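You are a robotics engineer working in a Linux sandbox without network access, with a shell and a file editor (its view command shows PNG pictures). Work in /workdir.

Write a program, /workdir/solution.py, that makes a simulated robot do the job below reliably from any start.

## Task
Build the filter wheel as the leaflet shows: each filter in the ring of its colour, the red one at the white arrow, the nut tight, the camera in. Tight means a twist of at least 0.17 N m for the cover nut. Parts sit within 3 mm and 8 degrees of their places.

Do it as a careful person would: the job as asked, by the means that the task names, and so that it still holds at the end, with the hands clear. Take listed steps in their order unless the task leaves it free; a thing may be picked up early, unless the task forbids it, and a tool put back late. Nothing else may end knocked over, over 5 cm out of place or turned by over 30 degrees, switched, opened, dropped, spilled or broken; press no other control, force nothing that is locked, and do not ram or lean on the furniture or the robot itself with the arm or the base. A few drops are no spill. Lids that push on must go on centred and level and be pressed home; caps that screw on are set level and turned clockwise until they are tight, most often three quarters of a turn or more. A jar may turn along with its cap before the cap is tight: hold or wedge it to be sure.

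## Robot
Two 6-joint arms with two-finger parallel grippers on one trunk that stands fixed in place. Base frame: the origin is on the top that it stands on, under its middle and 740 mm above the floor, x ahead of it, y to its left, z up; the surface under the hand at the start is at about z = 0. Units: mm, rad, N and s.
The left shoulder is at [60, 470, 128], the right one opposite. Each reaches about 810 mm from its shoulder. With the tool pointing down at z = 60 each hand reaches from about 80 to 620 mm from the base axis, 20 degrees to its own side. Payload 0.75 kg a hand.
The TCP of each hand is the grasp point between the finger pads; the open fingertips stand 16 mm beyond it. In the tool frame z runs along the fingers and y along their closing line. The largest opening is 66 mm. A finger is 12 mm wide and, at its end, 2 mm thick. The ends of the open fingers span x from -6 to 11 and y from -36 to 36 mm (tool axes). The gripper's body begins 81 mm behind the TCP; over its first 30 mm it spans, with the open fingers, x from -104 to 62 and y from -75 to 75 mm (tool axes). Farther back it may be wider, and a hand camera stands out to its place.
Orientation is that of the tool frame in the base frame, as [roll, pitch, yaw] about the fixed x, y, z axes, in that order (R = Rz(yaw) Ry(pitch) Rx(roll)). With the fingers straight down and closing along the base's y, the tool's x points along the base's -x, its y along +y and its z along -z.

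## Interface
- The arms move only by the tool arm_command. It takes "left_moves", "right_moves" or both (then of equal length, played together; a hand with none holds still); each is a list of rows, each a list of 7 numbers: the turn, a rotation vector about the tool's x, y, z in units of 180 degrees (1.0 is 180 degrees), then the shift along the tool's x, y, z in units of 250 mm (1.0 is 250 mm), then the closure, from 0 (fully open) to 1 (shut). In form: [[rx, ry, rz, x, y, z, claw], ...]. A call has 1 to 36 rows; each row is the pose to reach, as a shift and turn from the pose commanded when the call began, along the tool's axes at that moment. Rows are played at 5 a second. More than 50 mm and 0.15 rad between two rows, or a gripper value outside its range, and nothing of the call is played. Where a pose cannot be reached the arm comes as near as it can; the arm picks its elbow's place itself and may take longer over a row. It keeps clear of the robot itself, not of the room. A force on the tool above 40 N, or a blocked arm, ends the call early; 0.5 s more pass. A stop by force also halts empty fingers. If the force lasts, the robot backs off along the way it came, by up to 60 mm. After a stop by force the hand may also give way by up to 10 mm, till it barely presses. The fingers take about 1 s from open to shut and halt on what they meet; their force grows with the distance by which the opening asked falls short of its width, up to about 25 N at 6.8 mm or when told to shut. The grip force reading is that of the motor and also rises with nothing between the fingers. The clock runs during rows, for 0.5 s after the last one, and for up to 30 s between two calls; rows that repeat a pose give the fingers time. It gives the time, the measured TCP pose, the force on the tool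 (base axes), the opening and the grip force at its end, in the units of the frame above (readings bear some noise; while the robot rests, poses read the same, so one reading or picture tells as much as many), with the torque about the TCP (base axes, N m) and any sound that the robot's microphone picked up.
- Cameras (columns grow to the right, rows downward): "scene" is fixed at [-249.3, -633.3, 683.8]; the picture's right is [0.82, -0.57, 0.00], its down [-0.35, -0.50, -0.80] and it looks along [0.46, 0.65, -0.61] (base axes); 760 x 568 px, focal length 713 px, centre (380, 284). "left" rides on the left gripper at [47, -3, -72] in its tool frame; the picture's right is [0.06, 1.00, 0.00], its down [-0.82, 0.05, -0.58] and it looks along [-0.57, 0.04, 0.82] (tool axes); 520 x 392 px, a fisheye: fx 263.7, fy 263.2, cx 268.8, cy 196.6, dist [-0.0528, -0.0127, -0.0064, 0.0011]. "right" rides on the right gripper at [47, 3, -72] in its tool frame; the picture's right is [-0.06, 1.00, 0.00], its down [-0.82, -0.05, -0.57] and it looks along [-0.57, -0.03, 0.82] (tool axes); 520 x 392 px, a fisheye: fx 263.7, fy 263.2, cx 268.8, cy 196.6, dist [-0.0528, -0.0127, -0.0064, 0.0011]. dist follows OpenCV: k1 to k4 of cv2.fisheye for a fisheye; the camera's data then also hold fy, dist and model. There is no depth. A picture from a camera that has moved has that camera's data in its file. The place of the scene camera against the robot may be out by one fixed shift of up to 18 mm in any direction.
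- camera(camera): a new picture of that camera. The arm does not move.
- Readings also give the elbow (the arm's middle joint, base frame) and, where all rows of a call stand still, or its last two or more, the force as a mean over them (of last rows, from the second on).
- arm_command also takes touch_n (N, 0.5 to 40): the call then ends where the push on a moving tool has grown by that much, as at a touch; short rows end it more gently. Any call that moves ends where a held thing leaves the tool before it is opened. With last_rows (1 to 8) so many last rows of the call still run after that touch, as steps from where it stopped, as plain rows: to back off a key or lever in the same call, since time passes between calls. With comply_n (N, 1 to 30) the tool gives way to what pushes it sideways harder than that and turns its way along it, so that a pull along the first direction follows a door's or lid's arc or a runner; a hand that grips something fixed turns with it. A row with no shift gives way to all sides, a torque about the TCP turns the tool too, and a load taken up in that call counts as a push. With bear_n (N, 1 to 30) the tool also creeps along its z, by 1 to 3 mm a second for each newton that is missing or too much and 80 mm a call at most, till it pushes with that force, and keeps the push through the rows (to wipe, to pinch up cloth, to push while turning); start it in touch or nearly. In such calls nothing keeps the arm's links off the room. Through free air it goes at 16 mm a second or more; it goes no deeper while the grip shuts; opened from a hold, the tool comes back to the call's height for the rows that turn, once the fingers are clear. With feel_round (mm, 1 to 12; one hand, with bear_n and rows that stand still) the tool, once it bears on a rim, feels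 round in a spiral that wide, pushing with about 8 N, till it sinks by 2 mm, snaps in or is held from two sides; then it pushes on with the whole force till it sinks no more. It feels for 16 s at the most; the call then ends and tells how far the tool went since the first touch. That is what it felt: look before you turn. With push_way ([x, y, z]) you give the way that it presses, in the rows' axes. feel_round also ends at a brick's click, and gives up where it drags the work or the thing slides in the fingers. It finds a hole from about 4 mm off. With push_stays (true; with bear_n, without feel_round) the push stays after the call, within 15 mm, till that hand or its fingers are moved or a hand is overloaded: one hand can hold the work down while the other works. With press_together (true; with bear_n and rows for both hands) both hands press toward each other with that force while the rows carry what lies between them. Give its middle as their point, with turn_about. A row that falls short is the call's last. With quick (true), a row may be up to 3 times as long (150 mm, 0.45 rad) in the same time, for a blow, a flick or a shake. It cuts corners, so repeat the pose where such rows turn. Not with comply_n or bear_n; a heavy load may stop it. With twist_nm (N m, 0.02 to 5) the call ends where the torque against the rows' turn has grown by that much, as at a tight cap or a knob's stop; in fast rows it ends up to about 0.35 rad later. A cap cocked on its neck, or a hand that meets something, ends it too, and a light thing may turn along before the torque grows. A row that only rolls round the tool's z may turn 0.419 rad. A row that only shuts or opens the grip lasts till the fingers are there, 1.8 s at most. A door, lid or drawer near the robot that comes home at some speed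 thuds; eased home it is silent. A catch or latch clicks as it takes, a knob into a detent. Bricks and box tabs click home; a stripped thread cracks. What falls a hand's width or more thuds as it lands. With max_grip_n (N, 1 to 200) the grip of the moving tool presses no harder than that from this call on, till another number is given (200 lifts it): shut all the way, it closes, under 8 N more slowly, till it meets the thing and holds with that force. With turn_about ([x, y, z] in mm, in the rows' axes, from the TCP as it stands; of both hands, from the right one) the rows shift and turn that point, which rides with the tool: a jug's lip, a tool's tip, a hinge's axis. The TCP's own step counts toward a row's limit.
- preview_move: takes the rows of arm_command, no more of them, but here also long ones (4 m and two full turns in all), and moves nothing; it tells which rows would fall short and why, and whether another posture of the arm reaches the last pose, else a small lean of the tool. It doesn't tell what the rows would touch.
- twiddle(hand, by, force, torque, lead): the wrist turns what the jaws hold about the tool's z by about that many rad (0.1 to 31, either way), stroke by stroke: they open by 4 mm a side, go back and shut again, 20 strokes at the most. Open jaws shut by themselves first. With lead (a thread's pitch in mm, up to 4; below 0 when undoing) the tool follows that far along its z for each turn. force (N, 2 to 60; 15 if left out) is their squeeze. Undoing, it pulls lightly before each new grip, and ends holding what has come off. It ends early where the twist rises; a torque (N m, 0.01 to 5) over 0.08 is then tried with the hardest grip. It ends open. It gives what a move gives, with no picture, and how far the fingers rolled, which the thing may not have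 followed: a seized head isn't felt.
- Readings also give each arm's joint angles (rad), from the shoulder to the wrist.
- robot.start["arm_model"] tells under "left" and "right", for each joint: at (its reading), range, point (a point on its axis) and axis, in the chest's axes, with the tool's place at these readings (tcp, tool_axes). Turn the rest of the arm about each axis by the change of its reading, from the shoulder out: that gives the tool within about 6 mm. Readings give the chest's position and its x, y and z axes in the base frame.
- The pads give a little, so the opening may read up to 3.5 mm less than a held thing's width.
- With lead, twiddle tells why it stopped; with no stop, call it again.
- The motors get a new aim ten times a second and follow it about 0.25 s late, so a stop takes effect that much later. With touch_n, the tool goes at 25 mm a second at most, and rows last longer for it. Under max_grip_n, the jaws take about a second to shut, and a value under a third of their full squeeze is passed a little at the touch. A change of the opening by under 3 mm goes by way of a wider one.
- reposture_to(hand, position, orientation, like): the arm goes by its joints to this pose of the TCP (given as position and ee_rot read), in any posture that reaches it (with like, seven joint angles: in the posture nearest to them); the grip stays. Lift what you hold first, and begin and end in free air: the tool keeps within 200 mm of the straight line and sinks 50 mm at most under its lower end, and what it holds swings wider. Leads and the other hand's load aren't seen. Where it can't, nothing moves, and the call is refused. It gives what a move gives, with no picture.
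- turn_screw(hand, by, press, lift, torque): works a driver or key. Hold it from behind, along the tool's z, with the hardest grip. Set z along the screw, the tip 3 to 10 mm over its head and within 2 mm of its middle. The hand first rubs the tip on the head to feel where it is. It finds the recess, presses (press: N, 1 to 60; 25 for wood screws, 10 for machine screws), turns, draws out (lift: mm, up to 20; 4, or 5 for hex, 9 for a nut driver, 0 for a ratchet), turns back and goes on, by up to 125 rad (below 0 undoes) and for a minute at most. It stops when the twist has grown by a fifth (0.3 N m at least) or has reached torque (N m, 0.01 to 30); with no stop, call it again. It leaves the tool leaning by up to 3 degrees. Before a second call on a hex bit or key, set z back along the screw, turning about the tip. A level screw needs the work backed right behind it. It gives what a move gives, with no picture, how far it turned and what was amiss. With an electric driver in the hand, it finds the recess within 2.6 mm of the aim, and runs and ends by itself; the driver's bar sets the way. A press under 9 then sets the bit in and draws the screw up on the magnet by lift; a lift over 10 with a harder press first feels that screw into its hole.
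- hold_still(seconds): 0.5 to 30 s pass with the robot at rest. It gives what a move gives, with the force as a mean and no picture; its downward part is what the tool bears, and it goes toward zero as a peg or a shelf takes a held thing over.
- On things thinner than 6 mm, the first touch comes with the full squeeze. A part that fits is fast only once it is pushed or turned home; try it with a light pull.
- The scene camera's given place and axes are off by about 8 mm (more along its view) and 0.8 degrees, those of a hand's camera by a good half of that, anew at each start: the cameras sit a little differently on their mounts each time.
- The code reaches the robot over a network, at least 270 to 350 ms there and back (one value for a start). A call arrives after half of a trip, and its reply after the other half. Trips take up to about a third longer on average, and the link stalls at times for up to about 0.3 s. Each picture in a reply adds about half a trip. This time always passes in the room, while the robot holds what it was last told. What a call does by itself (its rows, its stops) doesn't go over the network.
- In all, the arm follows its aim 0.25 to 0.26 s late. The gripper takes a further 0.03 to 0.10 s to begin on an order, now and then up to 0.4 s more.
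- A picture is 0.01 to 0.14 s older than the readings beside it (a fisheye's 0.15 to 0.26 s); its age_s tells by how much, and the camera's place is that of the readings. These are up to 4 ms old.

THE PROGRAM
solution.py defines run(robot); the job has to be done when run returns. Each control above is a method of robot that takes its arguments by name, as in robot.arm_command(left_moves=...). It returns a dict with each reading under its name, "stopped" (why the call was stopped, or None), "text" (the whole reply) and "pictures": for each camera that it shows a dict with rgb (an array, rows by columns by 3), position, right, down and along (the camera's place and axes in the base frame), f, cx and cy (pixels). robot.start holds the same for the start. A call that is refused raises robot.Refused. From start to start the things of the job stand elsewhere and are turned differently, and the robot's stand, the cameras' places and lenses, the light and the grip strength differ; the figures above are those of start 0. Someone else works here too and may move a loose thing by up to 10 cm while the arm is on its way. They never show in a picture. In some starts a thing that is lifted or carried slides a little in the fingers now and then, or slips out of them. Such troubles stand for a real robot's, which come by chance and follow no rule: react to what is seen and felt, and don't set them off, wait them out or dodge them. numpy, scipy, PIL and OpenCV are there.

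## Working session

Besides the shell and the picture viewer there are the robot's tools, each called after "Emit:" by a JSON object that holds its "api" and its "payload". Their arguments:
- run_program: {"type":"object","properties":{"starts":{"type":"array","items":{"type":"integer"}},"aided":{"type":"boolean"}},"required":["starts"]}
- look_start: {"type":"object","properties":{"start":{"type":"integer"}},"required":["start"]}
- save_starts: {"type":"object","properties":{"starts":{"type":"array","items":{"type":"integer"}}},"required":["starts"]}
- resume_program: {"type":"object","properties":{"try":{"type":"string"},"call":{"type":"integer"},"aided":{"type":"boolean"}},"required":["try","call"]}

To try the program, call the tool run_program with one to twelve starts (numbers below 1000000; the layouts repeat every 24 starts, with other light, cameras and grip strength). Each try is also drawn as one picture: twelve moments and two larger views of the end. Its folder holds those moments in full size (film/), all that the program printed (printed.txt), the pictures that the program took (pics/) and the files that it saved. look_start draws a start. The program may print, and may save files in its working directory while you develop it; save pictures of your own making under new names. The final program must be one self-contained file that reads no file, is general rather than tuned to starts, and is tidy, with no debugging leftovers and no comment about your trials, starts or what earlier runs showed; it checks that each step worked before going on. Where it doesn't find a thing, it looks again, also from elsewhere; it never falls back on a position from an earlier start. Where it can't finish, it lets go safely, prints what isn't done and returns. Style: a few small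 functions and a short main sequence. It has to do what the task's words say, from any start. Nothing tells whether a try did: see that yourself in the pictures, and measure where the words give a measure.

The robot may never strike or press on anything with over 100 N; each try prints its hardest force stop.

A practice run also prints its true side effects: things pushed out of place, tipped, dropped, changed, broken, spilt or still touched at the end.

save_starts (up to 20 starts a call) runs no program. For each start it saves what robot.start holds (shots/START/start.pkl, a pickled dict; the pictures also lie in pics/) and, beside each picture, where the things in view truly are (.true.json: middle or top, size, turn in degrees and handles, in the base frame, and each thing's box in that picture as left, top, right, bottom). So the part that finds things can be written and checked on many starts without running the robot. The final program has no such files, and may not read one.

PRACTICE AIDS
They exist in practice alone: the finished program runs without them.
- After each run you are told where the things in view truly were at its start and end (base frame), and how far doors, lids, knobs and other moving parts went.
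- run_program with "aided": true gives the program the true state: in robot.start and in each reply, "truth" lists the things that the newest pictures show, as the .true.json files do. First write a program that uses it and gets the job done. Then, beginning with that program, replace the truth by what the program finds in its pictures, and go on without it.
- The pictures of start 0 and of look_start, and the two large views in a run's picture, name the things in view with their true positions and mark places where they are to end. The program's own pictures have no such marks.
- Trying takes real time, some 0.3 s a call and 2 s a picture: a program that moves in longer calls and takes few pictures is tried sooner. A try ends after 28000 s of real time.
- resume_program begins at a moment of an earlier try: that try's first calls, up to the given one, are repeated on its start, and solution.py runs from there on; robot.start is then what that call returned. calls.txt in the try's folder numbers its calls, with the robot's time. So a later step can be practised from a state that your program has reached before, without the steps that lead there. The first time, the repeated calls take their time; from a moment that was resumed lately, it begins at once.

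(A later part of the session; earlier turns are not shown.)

View /workdir/v/a.png

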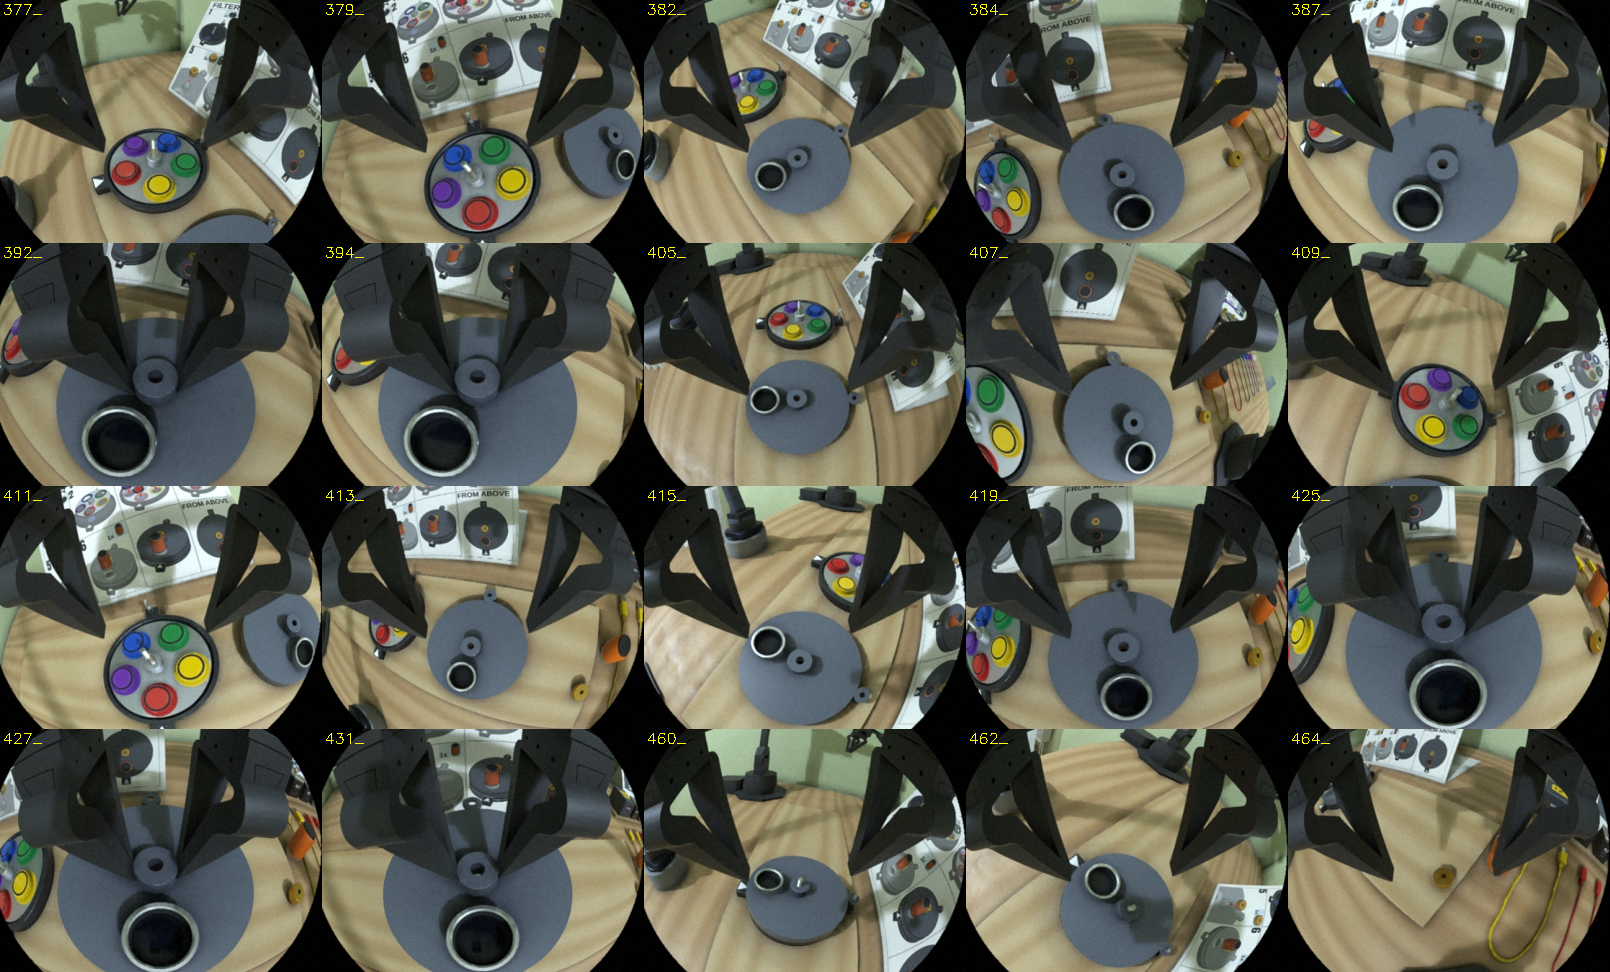

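Emit:
{"api": "run_program", "payload": {"starts": [202,203,204,205,206,207,209,212,213,215]}}

```text
start 202: the program ran to its end; ended at 1015 s after 576 calls; force stops 0; side effects: none; picture: runs/043_start202/film.png
truly, at the start (base frame, mm): filter disc middle [285.0, 178.0, 20.0], turned -40.0 degrees; red filter middle [208.0, 411.0, 6.0], turned 38.0 degrees; yellow filter middle [94.0, 211.0, 6.0], turned -134.0 degrees; green filter middle [320.0, 290.0, 15.0], turned -90.0 degrees; blue filter middle [253.0, 288.0, 15.0], turned -90.0 degrees; purple filter middle [432.0, 355.0, 6.0], turned -15.0 degrees; wheel cover middle [269.0, -168.0, 25.0], turned -90.0 degrees; planet camera middle [317.0, -317.0, 39.0], turned 158.0 degrees; cover nut middle [187.0, -326.0, 17.0], turned 139.0 degrees; wheel housing middle [264.0, 10.0, 39.0], turned -90.0 degrees; filter wheel board middle [265.0, 10.0, 5.0], turned -90.0 degrees; filter wheel leaflet middle [507.0, -37.0, 133.0], turned -89.0 degrees; yellow plug middle [378.0, -416.0, 7.0], turned -90.0 degrees; yellow lead middle [263.0, -448.0, 3.0]
truly, at the end (base frame, mm): filter disc middle [266.0, 14.0, 28.0], turned -90.0 degrees; red filter middle [224.0, 14.0, 25.0], turned 69.0 degrees; yellow filter middle [253.0, -26.0, 25.0], turned 3.0 degrees; green filter middle [299.0, -11.0, 25.0], turned 134.0 degrees; blue filter middle [300.0, 38.0, 25.0], turned 180.0 degrees; purple filter middle [253.0, 54.0, 25.0], turned -42.0 degrees; wheel cover middle [276.0, 13.0, 41.0], turned -90.0 degrees; planet camera middle [224.0, 13.0, 74.0], turned 173.0 degrees; cover nut middle [266.0, 13.0, 63.0], turned 142.0 degrees; yellow plug middle [378.0, -480.0, 7.0],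 turned -90.0 degrees; yellow plug middle [378.0, -416.0, 7.0], turned -90.0 degrees; red plug middle [376.0, -541.0, 7.0], turned -90.0 degrees; yellow lead middle [263.0, -448.0, 3.0]; red plug middle [376.0, -605.0, 7.0], turned -90.0 degrees; red lead middle [263.0, -573.0, 3.0]; green plug middle [378.0, -666.0, 7.0], turned -90.0 degrees
The filter wheel is built; the wrist read 0.36 N m on the nut.

start 203: the program ran to its end; ended at 1166 s after 651 calls; force stops 0; side effects: none; picture: runs/043_start203/film.png
truly, at the start (base frame, mm): filter disc middle [285.0, 228.0, 20.0], turned -40.0 degrees; red filter middle [214.0, 410.0, 15.0], turned 178.0 degrees; yellow filter middle [193.0, 295.0, 15.0], turned -90.0 degrees; green filter middle [442.0, 348.0, 6.0], turned 42.0 degrees; blue filter middle [253.0, 338.0, 15.0], turned -90.0 degrees; purple filter middle [247.0, 522.0, 6.0], turned 47.0 degrees; wheel cover middle [164.0, -136.0, 25.0], turned 104.0 degrees; planet camera middle [428.0, -285.0, 30.0], turned 148.0 degrees; cover nut middle [113.0, -337.0, 8.0], turned 115.0 degrees; wheel housing middle [264.0, 60.0, 39.0], turned -90.0 degrees; filter wheel board middle [265.0, 60.0, 5.0], turned -90.0 degrees; filter wheel leaflet middle [501.0, 8.0, 133.0], turned -92.0 degrees; yellow plug middle [378.0, -366.0, 7.0], turned -90.0 degrees; yellow lead middle [263.0, -398.0, 3.0]
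truly, at the end (base frame, mm): wheel cover middle [273.0, 59.0, 41.0], turned -89.0 degrees; planet camera middle [222.0, 58.0, 74.0], turned -136.0 degrees; cover nut middle [264.0, 59.0, 63.0], turned 57.0 degrees; red plug middle [376.0, -491.0, 7.0], turned -90.0 degrees; yellow plug middle [378.0, -430.0, 7.0], turned -90.0 degrees; red plug middle [376.0, -555.0, 7.0], turned -90.0 degrees; yellow plug middle [378.0, -366.0, 7.0], turned -90.0 degrees; red lead middle [263.0, -523.0, 3.0]; yellow lead middle [263.0, -398.0, 3.0]; green plug middle [378.0, -616.0, 7.0], turned -90.0 degrees; wiring chart middle [634.0, -710.0, 133.0], turned -90.0 degrees
Trying again: the hand does not get to the disc part
Trying again: the nut is not under the hand
The filter wheel is built; the wrist read 0.36 N m on the nut.

start 204: the program ran to its end; ended at 1229 s after 686 calls; force stops 0; side effects: none; picture: runs/043_start204/film.png
truly, at the start (base frame, mm): filter disc middle [285.0, 178.0, 20.0], turned -40.0 degrees; red filter middle [190.0, 377.0, 12.0], turned -54.0 degrees; yellow filter middle [193.0, 245.0, 15.0], turned -90.0 degrees; green filter middle [487.0, 281.0, 6.0], turned -52.0 degrees; blue filter middle [253.0, 288.0, 15.0], turned -90.0 degrees; purple filter middle [307.0, 349.0, 15.0], turned 83.0 degrees; wheel cover middle [192.0, -164.0, 25.0], turned -178.0 degrees; planet camera middle [293.0, -331.0, 39.0], turned -115.0 degrees; cover nut middle [219.0, -364.0, 12.0], turned 3.0 degrees; filter wheel leaflet middle [494.0, 12.0, 133.0], turned -89.0 degrees; wheel housing middle [264.0, 10.0, 39.0], turned -90.0 degrees; filter wheel board middle [265.0, 10.0, 5.0], turned -90.0 degrees; yellow plug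 middle [378.0, -416.0, 7.0], turned -90.0 degrees
truly, at the end (base frame, mm): filter disc middle [267.0, 10.0, 28.0], turned -90.0 degrees; red filter middle [224.0, 10.0, 25.0], turned -157.0 degrees; yellow filter middle [253.0, -30.0, 25.0], turned -132.0 degrees; green filter middle [300.0, -15.0, 25.0], turned 43.0 degrees; blue filter middle [301.0, 34.0, 25.0], turned 151.0 degrees; purple filter middle [254.0, 50.0, 25.0], turned 36.0 degrees; wheel cover middle [276.0, 10.0, 41.0], turned -90.0 degrees; planet camera middle [224.0, 10.0, 74.0], turned -98.0 degrees; cover nut middle [266.0, 10.0, 63.0], turned -46.0 degrees; yellow plug middle [378.0, -480.0, 7.0], turned -90.0 degrees; yellow plug middle [378.0, -416.0, 7.0], turned -90.0 degrees; red plug middle [376.0, -541.0, 7.0], turned -90.0 degrees; yellow lead middle [263.0, -448.0, 3.0]; red plug middle [376.0, -605.0, 7.0], turned -90.0 degrees; red lead middle [263.0, -573.0, 3.0]; green plug middle [378.0, -666.0, 7.0], turned -90.0 degrees
Trying again: the cover part is not properly in the fingers
Trying again: the right hand was stopped in row 7 (right hand): the force on the tool changed by as much as was asked; the commanded pose now lies on the row's line, as far along as the tool got
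Trying again: the right hand was stopped in row 1 (right hand): the held thing left the tool; the commanded pose is now the measured one
The filter wheel is built; the wrist read 0.36 N m on the nut.

start 205: the program ran to its end; ended at 1218 s after 679 calls; force stops 0; side effects: none; picture: runs/043_start205/film.png
truly, at the start (base frame, mm): filter disc middle [285.0, 228.0, 20.0], turned -40.0 degrees; red filter middle [198.0, 427.0, 12.0], turned -140.0 degrees; yellow filter middle [11.0, 288.0, 6.0], turned 178.0 degrees; green filter middle [320.0, 340.0, 15.0], turned -90.0 degrees; blue filter middle [253.0, 338.0, 15.0], turned -90.0 degrees; purple filter middle [308.0, 408.0, 15.0], turned 56.0 degrees; wheel cover middle [221.0, -131.0, 25.0], turned -7.0 degrees; planet camera middle [321.0, -276.0, 39.0], turned 5.0 degrees; cover nut middle [233.0, -247.0, 17.0], turned 0.0 degrees; filter wheel leaflet middle [503.0, 51.0, 133.0], turned -94.0 degrees; wheel housing middle [264.0, 60.0, 39.0], turned -90.0 degrees; filter wheel board middle [265.0, 60.0, 5.0], turned -90.0 degrees; yellow plug middle [378.0, -366.0, 7.0], turned -90.0 degrees; yellow lead middle [263.0, -398.0, 3.0]; yellow plug middle [378.0, -430.0, 7.0], turned -90.0 degrees
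truly, at the end (base frame, mm): wheel cover middle [274.0, 68.0, 41.0], turned -93.0 degrees; planet camera middle [223.0, 71.0, 74.0], turned 45.0 degrees; cover nut middle [265.0, 68.0, 63.0], turned -93.0 degrees; red plug middle [376.0, -491.0, 7.0], turned -90.0 degrees; yellow plug middle [378.0, -430.0, 7.0], turned -90.0 degrees; red plug middle [376.0, -555.0, 7.0], turned -90.0 degrees; yellow plug middle [378.0, -366.0, 7.0], turned -90.0 degrees; red lead middle [263.0, -523.0, 3.0]; yellow lead middle [263.0, -398.0, 3.0]; green plug middle [378.0, -616.0, 7.0], turned -90.0 degrees; wiring chart middle [634.0, -710.0, 133.0], turned -90.0 degrees
Trying again: the blue part is no longer where it was
Trying again: the right hand was stopped in row 7 (right hand): the held thing left the tool; the commanded pose is now the measured one
Trying again: the nut slips out of the fingers
The filter wheel is built; the wrist read 0.34 N m on the nut.

start 206: the program ran to its end; ended at 1032 s after 582 calls; force stops 0; side effects: none; picture: runs/043_start206/film.png
truly, at the start (base frame, mm): filter disc middle [285.0, 127.0, 20.0], turned -40.0 degrees; red filter middle [192.0, 303.0, 15.0], turned 160.0 degrees; yellow filter middle [99.0, 168.0, 6.0], turned 26.0 degrees; green filter middle [315.0, 274.0, 15.0], turned -168.0 degrees; blue filter middle [253.0, 274.0, 15.0], turned 106.0 degrees; purple filter middle [155.0, 366.0, 6.0], turned -123.0 degrees; wheel cover middle [148.0, -271.0, 23.0], turned 60.0 degrees; planet camera middle [328.0, -359.0, 39.0], turned -91.0 degrees; cover nut middle [223.0, -412.0, 8.0], turned 135.0 degrees; filter wheel leaflet middle [499.0, -125.0, 133.0], turned -88.0 degrees; wheel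 housing middle [264.0, -40.0, 39.0], turned -90.0 degrees; filter wheel board middle [265.0, -40.0, 5.0], turned -90.0 degrees; yellow plug middle [377.0, -466.0, 7.0], turned -90.0 degrees; yellow plug middle [377.0, -530.0, 7.0], turned -90.0 degrees; yellow lead middle [263.0, -498.0, 3.0]; red plug middle [376.0, -591.0, 7.0], turned -90.0 degrees
truly, at the end (base frame, mm): filter disc middle [266.0, -40.0, 28.0], turned -91.0 degrees; red filter middle [225.0, -40.0, 25.0], turned 29.0 degrees; yellow filter middle [253.0, -80.0, 25.0], turned 30.0 degrees; green filter middle [300.0, -66.0, 25.0], turned 155.0 degrees; blue filter middle [301.0, -16.0, 25.0], turned 4.0 degrees; purple filter middle [254.0, 0.0, 25.0], turned 102.0 degrees; wheel cover middle [276.0, -40.0, 41.0], turned -90.0 degrees; planet camera middle [224.0, -40.0, 74.0], turned -65.0 degrees; cover nut middle [266.0, -40.0, 63.0], turned -120.0 degrees; yellow plug middle [377.0, -466.0, 7.0], turned -90.0 degrees; yellow plug middle [377.0, -530.0, 7.0], turned -90.0 degrees; yellow lead middle [263.0, -498.0, 3.0]; red plug middle [376.0, -591.0, 7.0], turned -90.0 degrees; red plug middle [376.0, -655.0, 7.0], turned -90.0 degrees; red lead middle [263.0, -623.0, 3.0]; green plug middle [378.0, -716.0, 7.0], turned -90.0 degrees
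Trying again: the right hand was stopped in row 7 (right hand): the force on the tool changed by as much as was asked; the commanded pose now lies on the row's line, as far along as the tool got
The filter wheel is built; the wrist read 0.32 N m on the nut.

start 207: the program ran to its end; ended at 1259 s after 679 calls; force stops 0; side effects: none; picture: runs/043_start207/film.png
truly, at the start (base frame, mm): filter disc middle [285.0, 128.0, 20.0], turned -40.0 degrees; red filter middle [269.0, 400.0, 6.0], turned -73.0 degrees; yellow filter middle [193.0, 195.0, 15.0], turned -90.0 degrees; green filter middle [308.0, 271.0, 15.0], turned -21.0 degrees; blue filter middle [253.0, 238.0, 15.0], turned -90.0 degrees; purple filter middle [440.0, 223.0, 6.0], turned -171.0 degrees; wheel cover middle [269.0, -218.0, 25.0], turned -90.0 degrees; planet camera middle [418.0, -281.0, 19.0], turned 93.0 degrees; cover nut middle [225.0, -348.0, 17.0], turned 164.0 degrees; filter wheel leaflet middle [488.0, -36.0, 133.0], turned -90.0 degrees; wheel housing middle [265.0, -40.0, 39.0], turned -90.0 degrees; filter wheel board middle [265.0, -40.0, 5.0], turned -90.0 degrees; yellow plug middle [378.0, -466.0, 7.0], turned -90.0 degrees; yellow lead middle [263.0, -498.0, 3.0]
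truly, at the end (base frame, mm): filter disc middle [268.0, -36.0, 28.0], turned -91.0 degrees; red filter middle [225.0, -35.0, 25.0], turned -45.0 degrees; yellow filter middle [254.0, -76.0, 25.0], turned -106.0 degrees; green filter middle [300.0, -61.0, 25.0], turned -30.0 degrees; blue filter middle [301.0, -12.0, 25.0], turned -50.0 degrees; purple filter middle [255.0, 4.0, 25.0], turned 68.0 degrees; wheel cover middle [277.0, -35.0, 41.0], turned -90.0 degrees; planet camera middle [225.0, -35.0, 74.0], turned -49.0 degrees; cover nut middle [267.0, -36.0, 63.0], turned 163.0 degrees; yellow plug middle [378.0, -466.0, 7.0], turned -90.0 degrees; yellow plug middle [378.0, -530.0, 7.0], turned -90.0 degrees; yellow lead middle [263.0, -498.0, 3.0]; red plug middle [376.0, -591.0, 7.0], turned -90.0 degrees; red plug middle [376.0, -655.0, 7.0], turned -90.0 degrees; red lead middle [263.0, -623.0, 3.0]; green plug middle [378.0, -716.0, 7.0], turned -90.0 degrees
Trying again: the left hand was stopped in row 13 (left hand): the held thing left the tool; the commanded pose is now the measured one
The filter wheel is built; the wrist read 0.39 N m on the nut.

start 209: the program ran to its end; ended at 1114 s after 632 calls; force stops 0; side effects: none; picture: runs/043_start209/film.png
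truly, at the start (base frame, mm): filter disc middle [285.0, 127.0, 20.0], turned -40.0 degrees; red filter middle [222.0, 312.0, 15.0], turned 135.0 degrees; yellow filter middle [154.0, 212.0, 11.0], turned -141.0 degrees; green filter middle [419.0, 257.0, 6.0], turned -32.0 degrees; blue filter middle [253.0, 238.0, 15.0], turned -90.0 degrees; purple filter middle [319.0, 309.0, 15.0], turned 53.0 degrees; wheel cover middle [188.0, -229.0, 25.0], turned -180.0 degrees; planet camera middle [397.0, -279.0, 30.0], turned -180.0 degrees; cover nut middle [210.0, -345.0, 17.0], turned -90.0 degrees; wheel housing middle [264.0, -40.0, 39.0], turned -90.0 degrees; filter wheel leaflet middle [492.0, -22.0, 133.0], turned -90.0 degrees; filter wheel board middle [265.0, -40.0, 5.0], turned -90.0 degrees; yellow plug middle [377.0, -466.0, 7.0], turned -90.0 degrees; yellow lead middle [263.0, -498.0, 3.0]
truly, at the end (base frame, mm): filter disc middle [268.0, -34.0, 28.0], turned -91.0 degrees; red filter middle [225.0, -33.0, 25.0], turned -175.0 degrees; yellow filter middle [254.0, -74.0, 25.0], turned -76.0 degrees; green filter middle [301.0, -60.0, 25.0], turned -11.0 degrees; blue filter middle [302.0, -11.0, 25.0], turned 1.0 degrees; purple filter middle [255.0, 6.0, 25.0], turned 32.0 degrees; wheel cover middle [277.0, -34.0, 41.0], turned -91.0 degrees; planet camera middle [226.0, -32.0, 74.0], turned -142.0 degrees; cover nut middle [267.0, -34.0, 63.0], turned -102.0 degrees; yellow plug middle [377.0, -466.0, 7.0], turned -90.0 degrees; yellow plug middle [377.0, -530.0, 7.0], turned -90.0 degrees; yellow lead middle [263.0, -498.0, 3.0]; red plug middle [376.0, -591.0, 7.0], turned -90.0 degrees; red plug middle [376.0, -655.0, 7.0], turned -90.0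 degrees; red lead middle [263.0, -623.0, 3.0]; green plug middle [378.0, -716.0, 7.0], turned -90.0 degrees
Trying again: the nut slips out of the fingers
The filter wheel is built; the wrist read 0.30 N m on the nut.

start 212: the program ran to its end; ended at 1245 s after 745 calls; force stops 0; side effects: none; picture: runs/043_start212/film.png
truly, at the start (base frame, mm): filter disc middle [285.0, 227.0, 20.0], turned -40.0 degrees; red filter middle [262.0, 511.0, 6.0], turned -60.0 degrees; yellow filter middle [57.0, 273.0, 6.0], turned -136.0 degrees; green filter middle [320.0, 340.0, 15.0], turned -90.0 degrees; blue filter middle [253.0, 338.0, 15.0], turned -90.0 degrees; purple filter middle [263.0, 395.0, 15.0], turned 54.0 degrees; wheel cover middle [269.0, -118.0, 25.0], turned -90.0 degrees; planet camera middle [262.0, -349.0, 20.0], turned -171.0 degrees; cover nut middle [182.0, -268.0, 17.0], turned -87.0 degrees; red plug middle [376.0, -491.0, 7.0], turned -90.0 degrees; yellow plug middle [377.0, -430.0, 7.0], turned -90.0 degrees; red plug middle [376.0, -555.0, 7.0], turned -90.0 degrees; yellow plug middle [377.0, -366.0, 7.0], turned -90.0 degrees; green plug middle [378.0, -616.0, 7.0], turned -90.0 degrees; red lead middle [263.0, -523.0, 3.0]; yellow lead middle [263.0, -398.0, 3.0]
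truly, at the end (base frame, mm): wheel cover middle [275.0, 63.0, 41.0], turned -90.0 degrees; planet camera middle [224.0, 64.0, 74.0], turned -165.0 degrees; cover nut middle [266.0, 63.0, 63.0], turned 172.0 degrees; red plug middle [376.0, -491.0, 7.0], turned -90.0 degrees; yellow plug middle [377.0, -430.0, 7.0], turned -90.0 degrees; red plug middle [376.0, -555.0, 7.0], turned -90.0 degrees; yellow plug middle [377.0, -366.0, 7.0], turned -90.0 degrees; red lead middle [263.0, -523.0, 3.0]; yellow lead middle [263.0, -398.0, 3.0]; green plug middle [378.0, -616.0, 7.0], turned -90.0 degrees; filter wheel leaflet middle [496.0, 192.0, 133.0], turned -93.0 degrees; wiring chart middle [634.0, -710.0, 133.0], turned -90.0 degrees
Trying again: the nut is not under the hand
The filter wheel is built; the wrist read 0.42 N m on the nut.

start 213: the program ran to its end; ended at 1106 s after 657 calls; force stops 0; side effects: none; picture: runs/043_start213/film.png
truly, at the start (base frame, mm): filter disc middle [285.0, 177.0, 20.0], turned -40.0 degrees; red filter middle [219.0, 379.0, 12.0], turned 35.0 degrees; yellow filter middle [156.0, 252.0, 11.0], turned 69.0 degrees; green filter middle [320.0, 290.0, 15.0], turned -90.0 degrees; blue filter middle [253.0, 288.0, 15.0], turned -90.0 degrees; purple filter middle [420.0, 440.0, 6.0], turned 41.0 degrees; wheel cover middle [269.0, -168.0, 25.0], turned -90.0 degrees; planet camera middle [309.0, -393.0, 19.0], turned -177.0 degrees; cover nut middle [194.0, -339.0, 17.0], turned 143.0 degrees; wheel housing middle [264.0, 10.0, 39.0], turned -90.0 degrees; filter wheel board middle [265.0, 10.0, 5.0], turned -90.0 degrees; filter wheel leaflet middle [508.0, -10.0, 133.0], turned -91.0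 degrees
truly, at the end (base frame, mm): filter disc middle [267.0, 11.0, 28.0], turned -91.0 degrees; red filter middle [225.0, 12.0, 25.0], turned 55.0 degrees; yellow filter middle [253.0, -28.0, 25.0], turned 139.0 degrees; green filter middle [300.0, -14.0, 25.0], turned -107.0 degrees; blue filter middle [301.0, 35.0, 25.0], turned -149.0 degrees; purple filter middle [254.0, 51.0, 25.0], turned -67.0 degrees; wheel cover middle [276.0, 12.0, 41.0], turned -90.0 degrees; planet camera middle [224.0, 13.0, 74.0], turned -99.0 degrees; cover nut middle [266.0, 12.0, 63.0], turned 103.0 degrees; yellow plug middle [377.0, -480.0, 7.0], turned -90.0 degrees; yellow plug middle [377.0, -416.0, 7.0], turned -85.0 degrees; red plug middle [376.0, -541.0, 7.0], turned -90.0 degrees; yellow lead middle [263.0, -449.0, 3.0]; red plug middle [376.0, -605.0, 7.0], turned -90.0 degrees; red lead middle [263.0, -573.0, 3.0]; green plug middle [378.0, -666.0, 7.0], turned -90.0 degrees
The filter wheel is built; the wrist read 0.51 N m on the nut.

start 215: the program ran to its end; ended at 990 s after 556 calls; force stops 0; side effects: none; picture: runs/043_start215/film.png
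truly, at the start (base frame, mm): filter disc middle [285.0, 127.0, 20.0], turned -40.0 degrees; red filter middle [167.0, 325.0, 13.0], turned 10.0 degrees; yellow filter middle [107.0, 171.0, 6.0], turned 117.0 degrees; green filter middle [320.0, 240.0, 15.0], turned -90.0 degrees; blue filter middle [253.0, 238.0, 15.0], turned -90.0 degrees; purple filter middle [239.0, 325.0, 13.0], turned 130.0 degrees; wheel cover middle [99.0, -202.0, 20.0], turned 87.0 degrees; planet camera middle [331.0, -327.0, 39.0], turned -138.0 degrees; cover nut middle [183.0, -329.0, 17.0], turned -153.0 degrees; filter wheel leaflet middle [501.0, -161.0, 133.0], turned -88.0 degrees; wheel housing middle [264.0, -40.0, 39.0], turned -90.0 degrees; filter wheel board middle [265.0, -40.0, 5.0], turned -90.0 degrees; yellow plug middle [377.0, -466.0, 7.0], turned -90.0 degrees; yellow lead middle [263.0, -498.0, 3.0]
truly, at the end (base frame, mm): filter disc middle [267.0, -37.0, 28.0], turned -91.0 degrees; red filter middle [224.0, -37.0, 25.0], turned -139.0 degrees; yellow filter middle [253.0, -77.0, 25.0], turned 89.0 degrees; green filter middle [300.0, -62.0, 25.0], turned -123.0 degrees; blue filter middle [301.0, -14.0, 25.0], turned -155.0 degrees; purple filter middle [254.0, 3.0, 25.0], turned -50.0 degrees; wheel cover middle [275.0, -37.0, 41.0], turned -91.0 degrees; planet camera middle [223.0, -35.0, 74.0], turned -85.0 degrees; cover nut middle [266.0, -37.0, 64.0], turned -115.0 degrees; yellow plug middle [377.0, -466.0, 7.0], turned -90.0 degrees; yellow plug middle [377.0, -530.0, 7.0], turned -90.0 degrees; red plug middle [376.0, -591.0, 7.0], turned -90.0 degrees; yellow lead middle [263.0, -498.0, 3.0]; red plug middle [376.0, -655.0, 7.0], turned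 -90.0 degrees; red lead middle [263.0, -623.0, 3.0]; green plug middle [378.0, -716.0, 7.0], turned -90.0 degrees
The filter wheel is built; the wrist read 0.31 N m on the nut.
```

```bash
cd /workdir && python3 - <<'E'
import glob,cv2,numpy as np,os
num=lambda f:int(os.path.basename(f).split('_')[0])
rows=[]
for s in (203,205,212,215):
    L=sorted(glob.glob(f'runs/043_start{s}/pics/*_left.png'),key=num); R=sorted(glob.glob(f'runs/043_start{s}/pics/*_right.png'),key=num)
    after=[f for f in R if num(f)>num(L[-1])]
    ims=[]
    for f in after[:2]+R[-2:]:
        im=cv2.imread(f)[::-1,::-1][130:392,90:430]; im=cv2.resize(im,None,fx=1.15,fy=1.15,interpolation=cv2.INTER_CUBIC)
        cv2.putText(im,f'{s} #{num(f)}',(2,14),0,.5,(0,255,255),1); ims.append(im)
    rows.append(np.hstack(ims))
cv2.imwrite('v/a.png',np.vstack(rows))
E
cmp solution.py runs/043_start215/solution.py && cmp solution.py final_042.py && echo same; grep -n "#" solution.py | grep -v "# -----" | cut -c1-140
```

```text
same
86:# A colour is (log red/green, log green/blue); a contrast adds log brightness and is inside less outside.
158:        if colour == "brass":  # It is paler than yellow paint, and its glare is white.
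170:# An outline is rows of: point, tangent, outward direction, contrast.
276:# Each part's frame has its origin in the middle of its underside.
277:# The white arrow, the red ring and the camera's port lie along -x.
283:# For each part: what it sits on, where, and how far above that it first meets its guide.
287:# The ways in which a round part may lie after a fall, as (tilt, number of headings).
749:WALL = 640  # to the left of the board's middle
929:# (bearing, roll) of the looks over the table, and (roll, lean, side lean, distance) of the looks at the housing
936:IN_HAND = [2.5, 0.4, 2.5, 0.02, 0.12, 0.05]  # how far a held part may shift and turn
971:    if part.handled and part.name in FILTERS:  # Upside down it shows little colour.
1045:        trusting = bench.failures not in (2, 3)  # A weak match that has led nowhere may be something else.
1060:    if fit.score < 0.7 and not part.round:  # It may have turned in the fingers.
1064:    seen_well = tilt(arm.held) > 2.5  # The fingers hide most of a part that is held aslant.
1125:            seen = scores[part.name] > LIKELY or part.name == "disc"  # The filters hide most of the disc.
1138:TIGHT, DRAG = 0.17, 0.09  # N m; the wrist reads up to DRAG more than the nut gets
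1223:    if part.placed and part.name == "cover":  # Its lug has to clear the guide pin.
```

View /workdir/v/a.png

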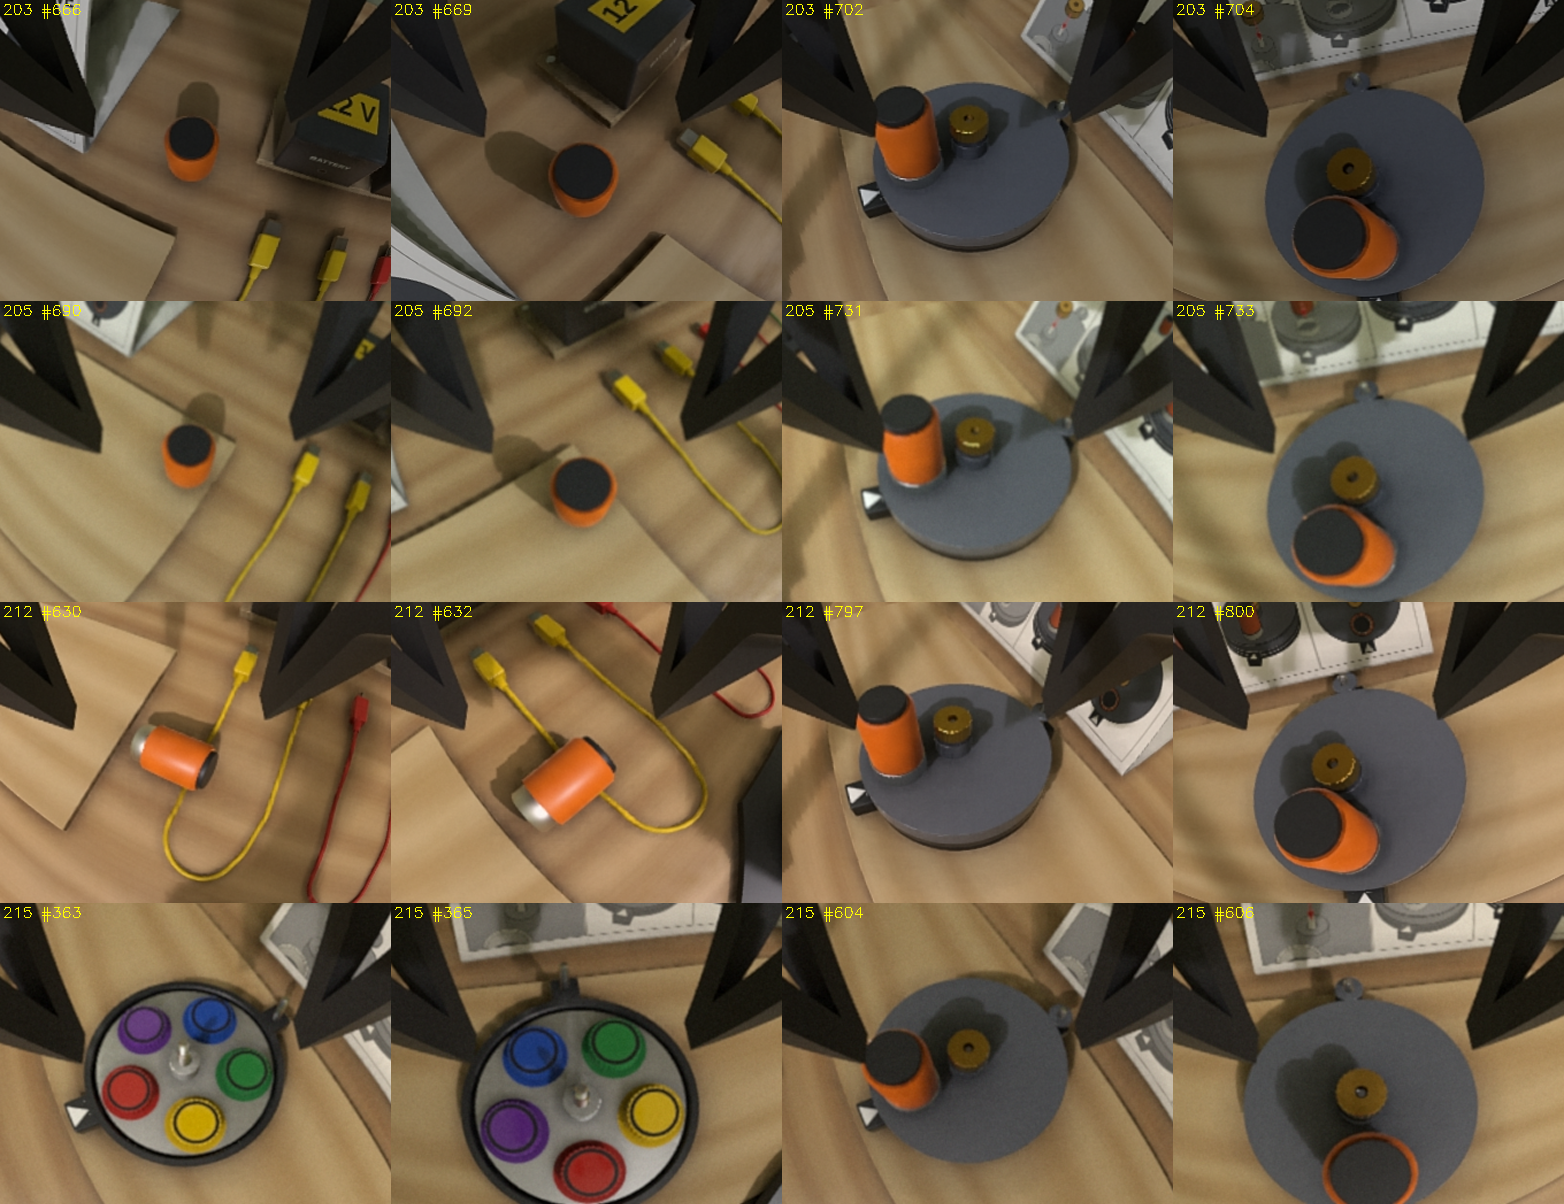

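```bash
cd /workdir && python3 - <<'E'
import glob,cv2,numpy as np,os
num=lambda f:int(os.path.basename(f).split('_')[0])
cols=[]
for s in (203,205,212):
    R=[f for f in sorted(glob.glob(f'runs/043_start{s}/pics/*_right.png'),key=num) if num(f)>200]
    ims=[]
    for f in R[:2]:
        im=cv2.imread(f)[::-1,::-1][130:392,90:430]; im=cv2.resize(im,None,fx=1.3,fy=1.3,interpolation=cv2.INTER_CUBIC)
        cv2.putText(im,f'{s} #{num(f)}',(2,14),0,.5,(0,255,255),1); ims.append(im)
    cols.append(np.vstack(ims))
cv2.imwrite('v/a.png',np.hstack(cols))
E
```

```text
(no output)
```

View /workdir/v/a.png

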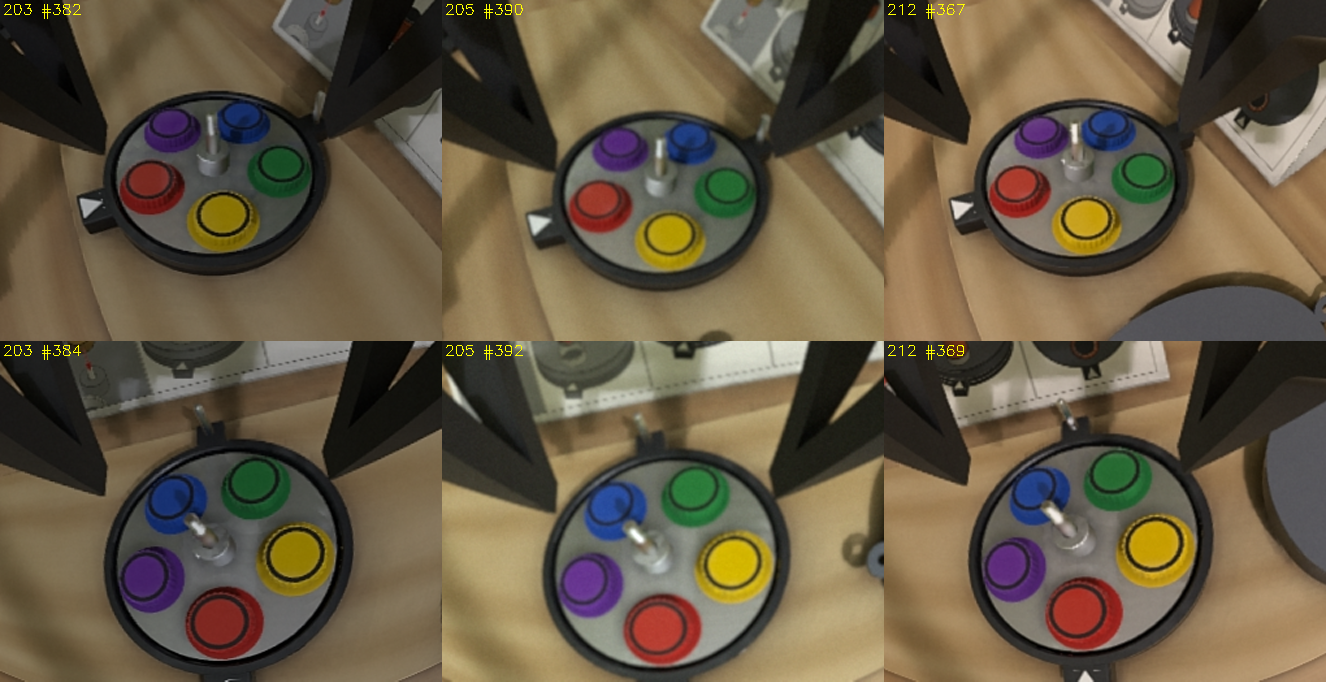

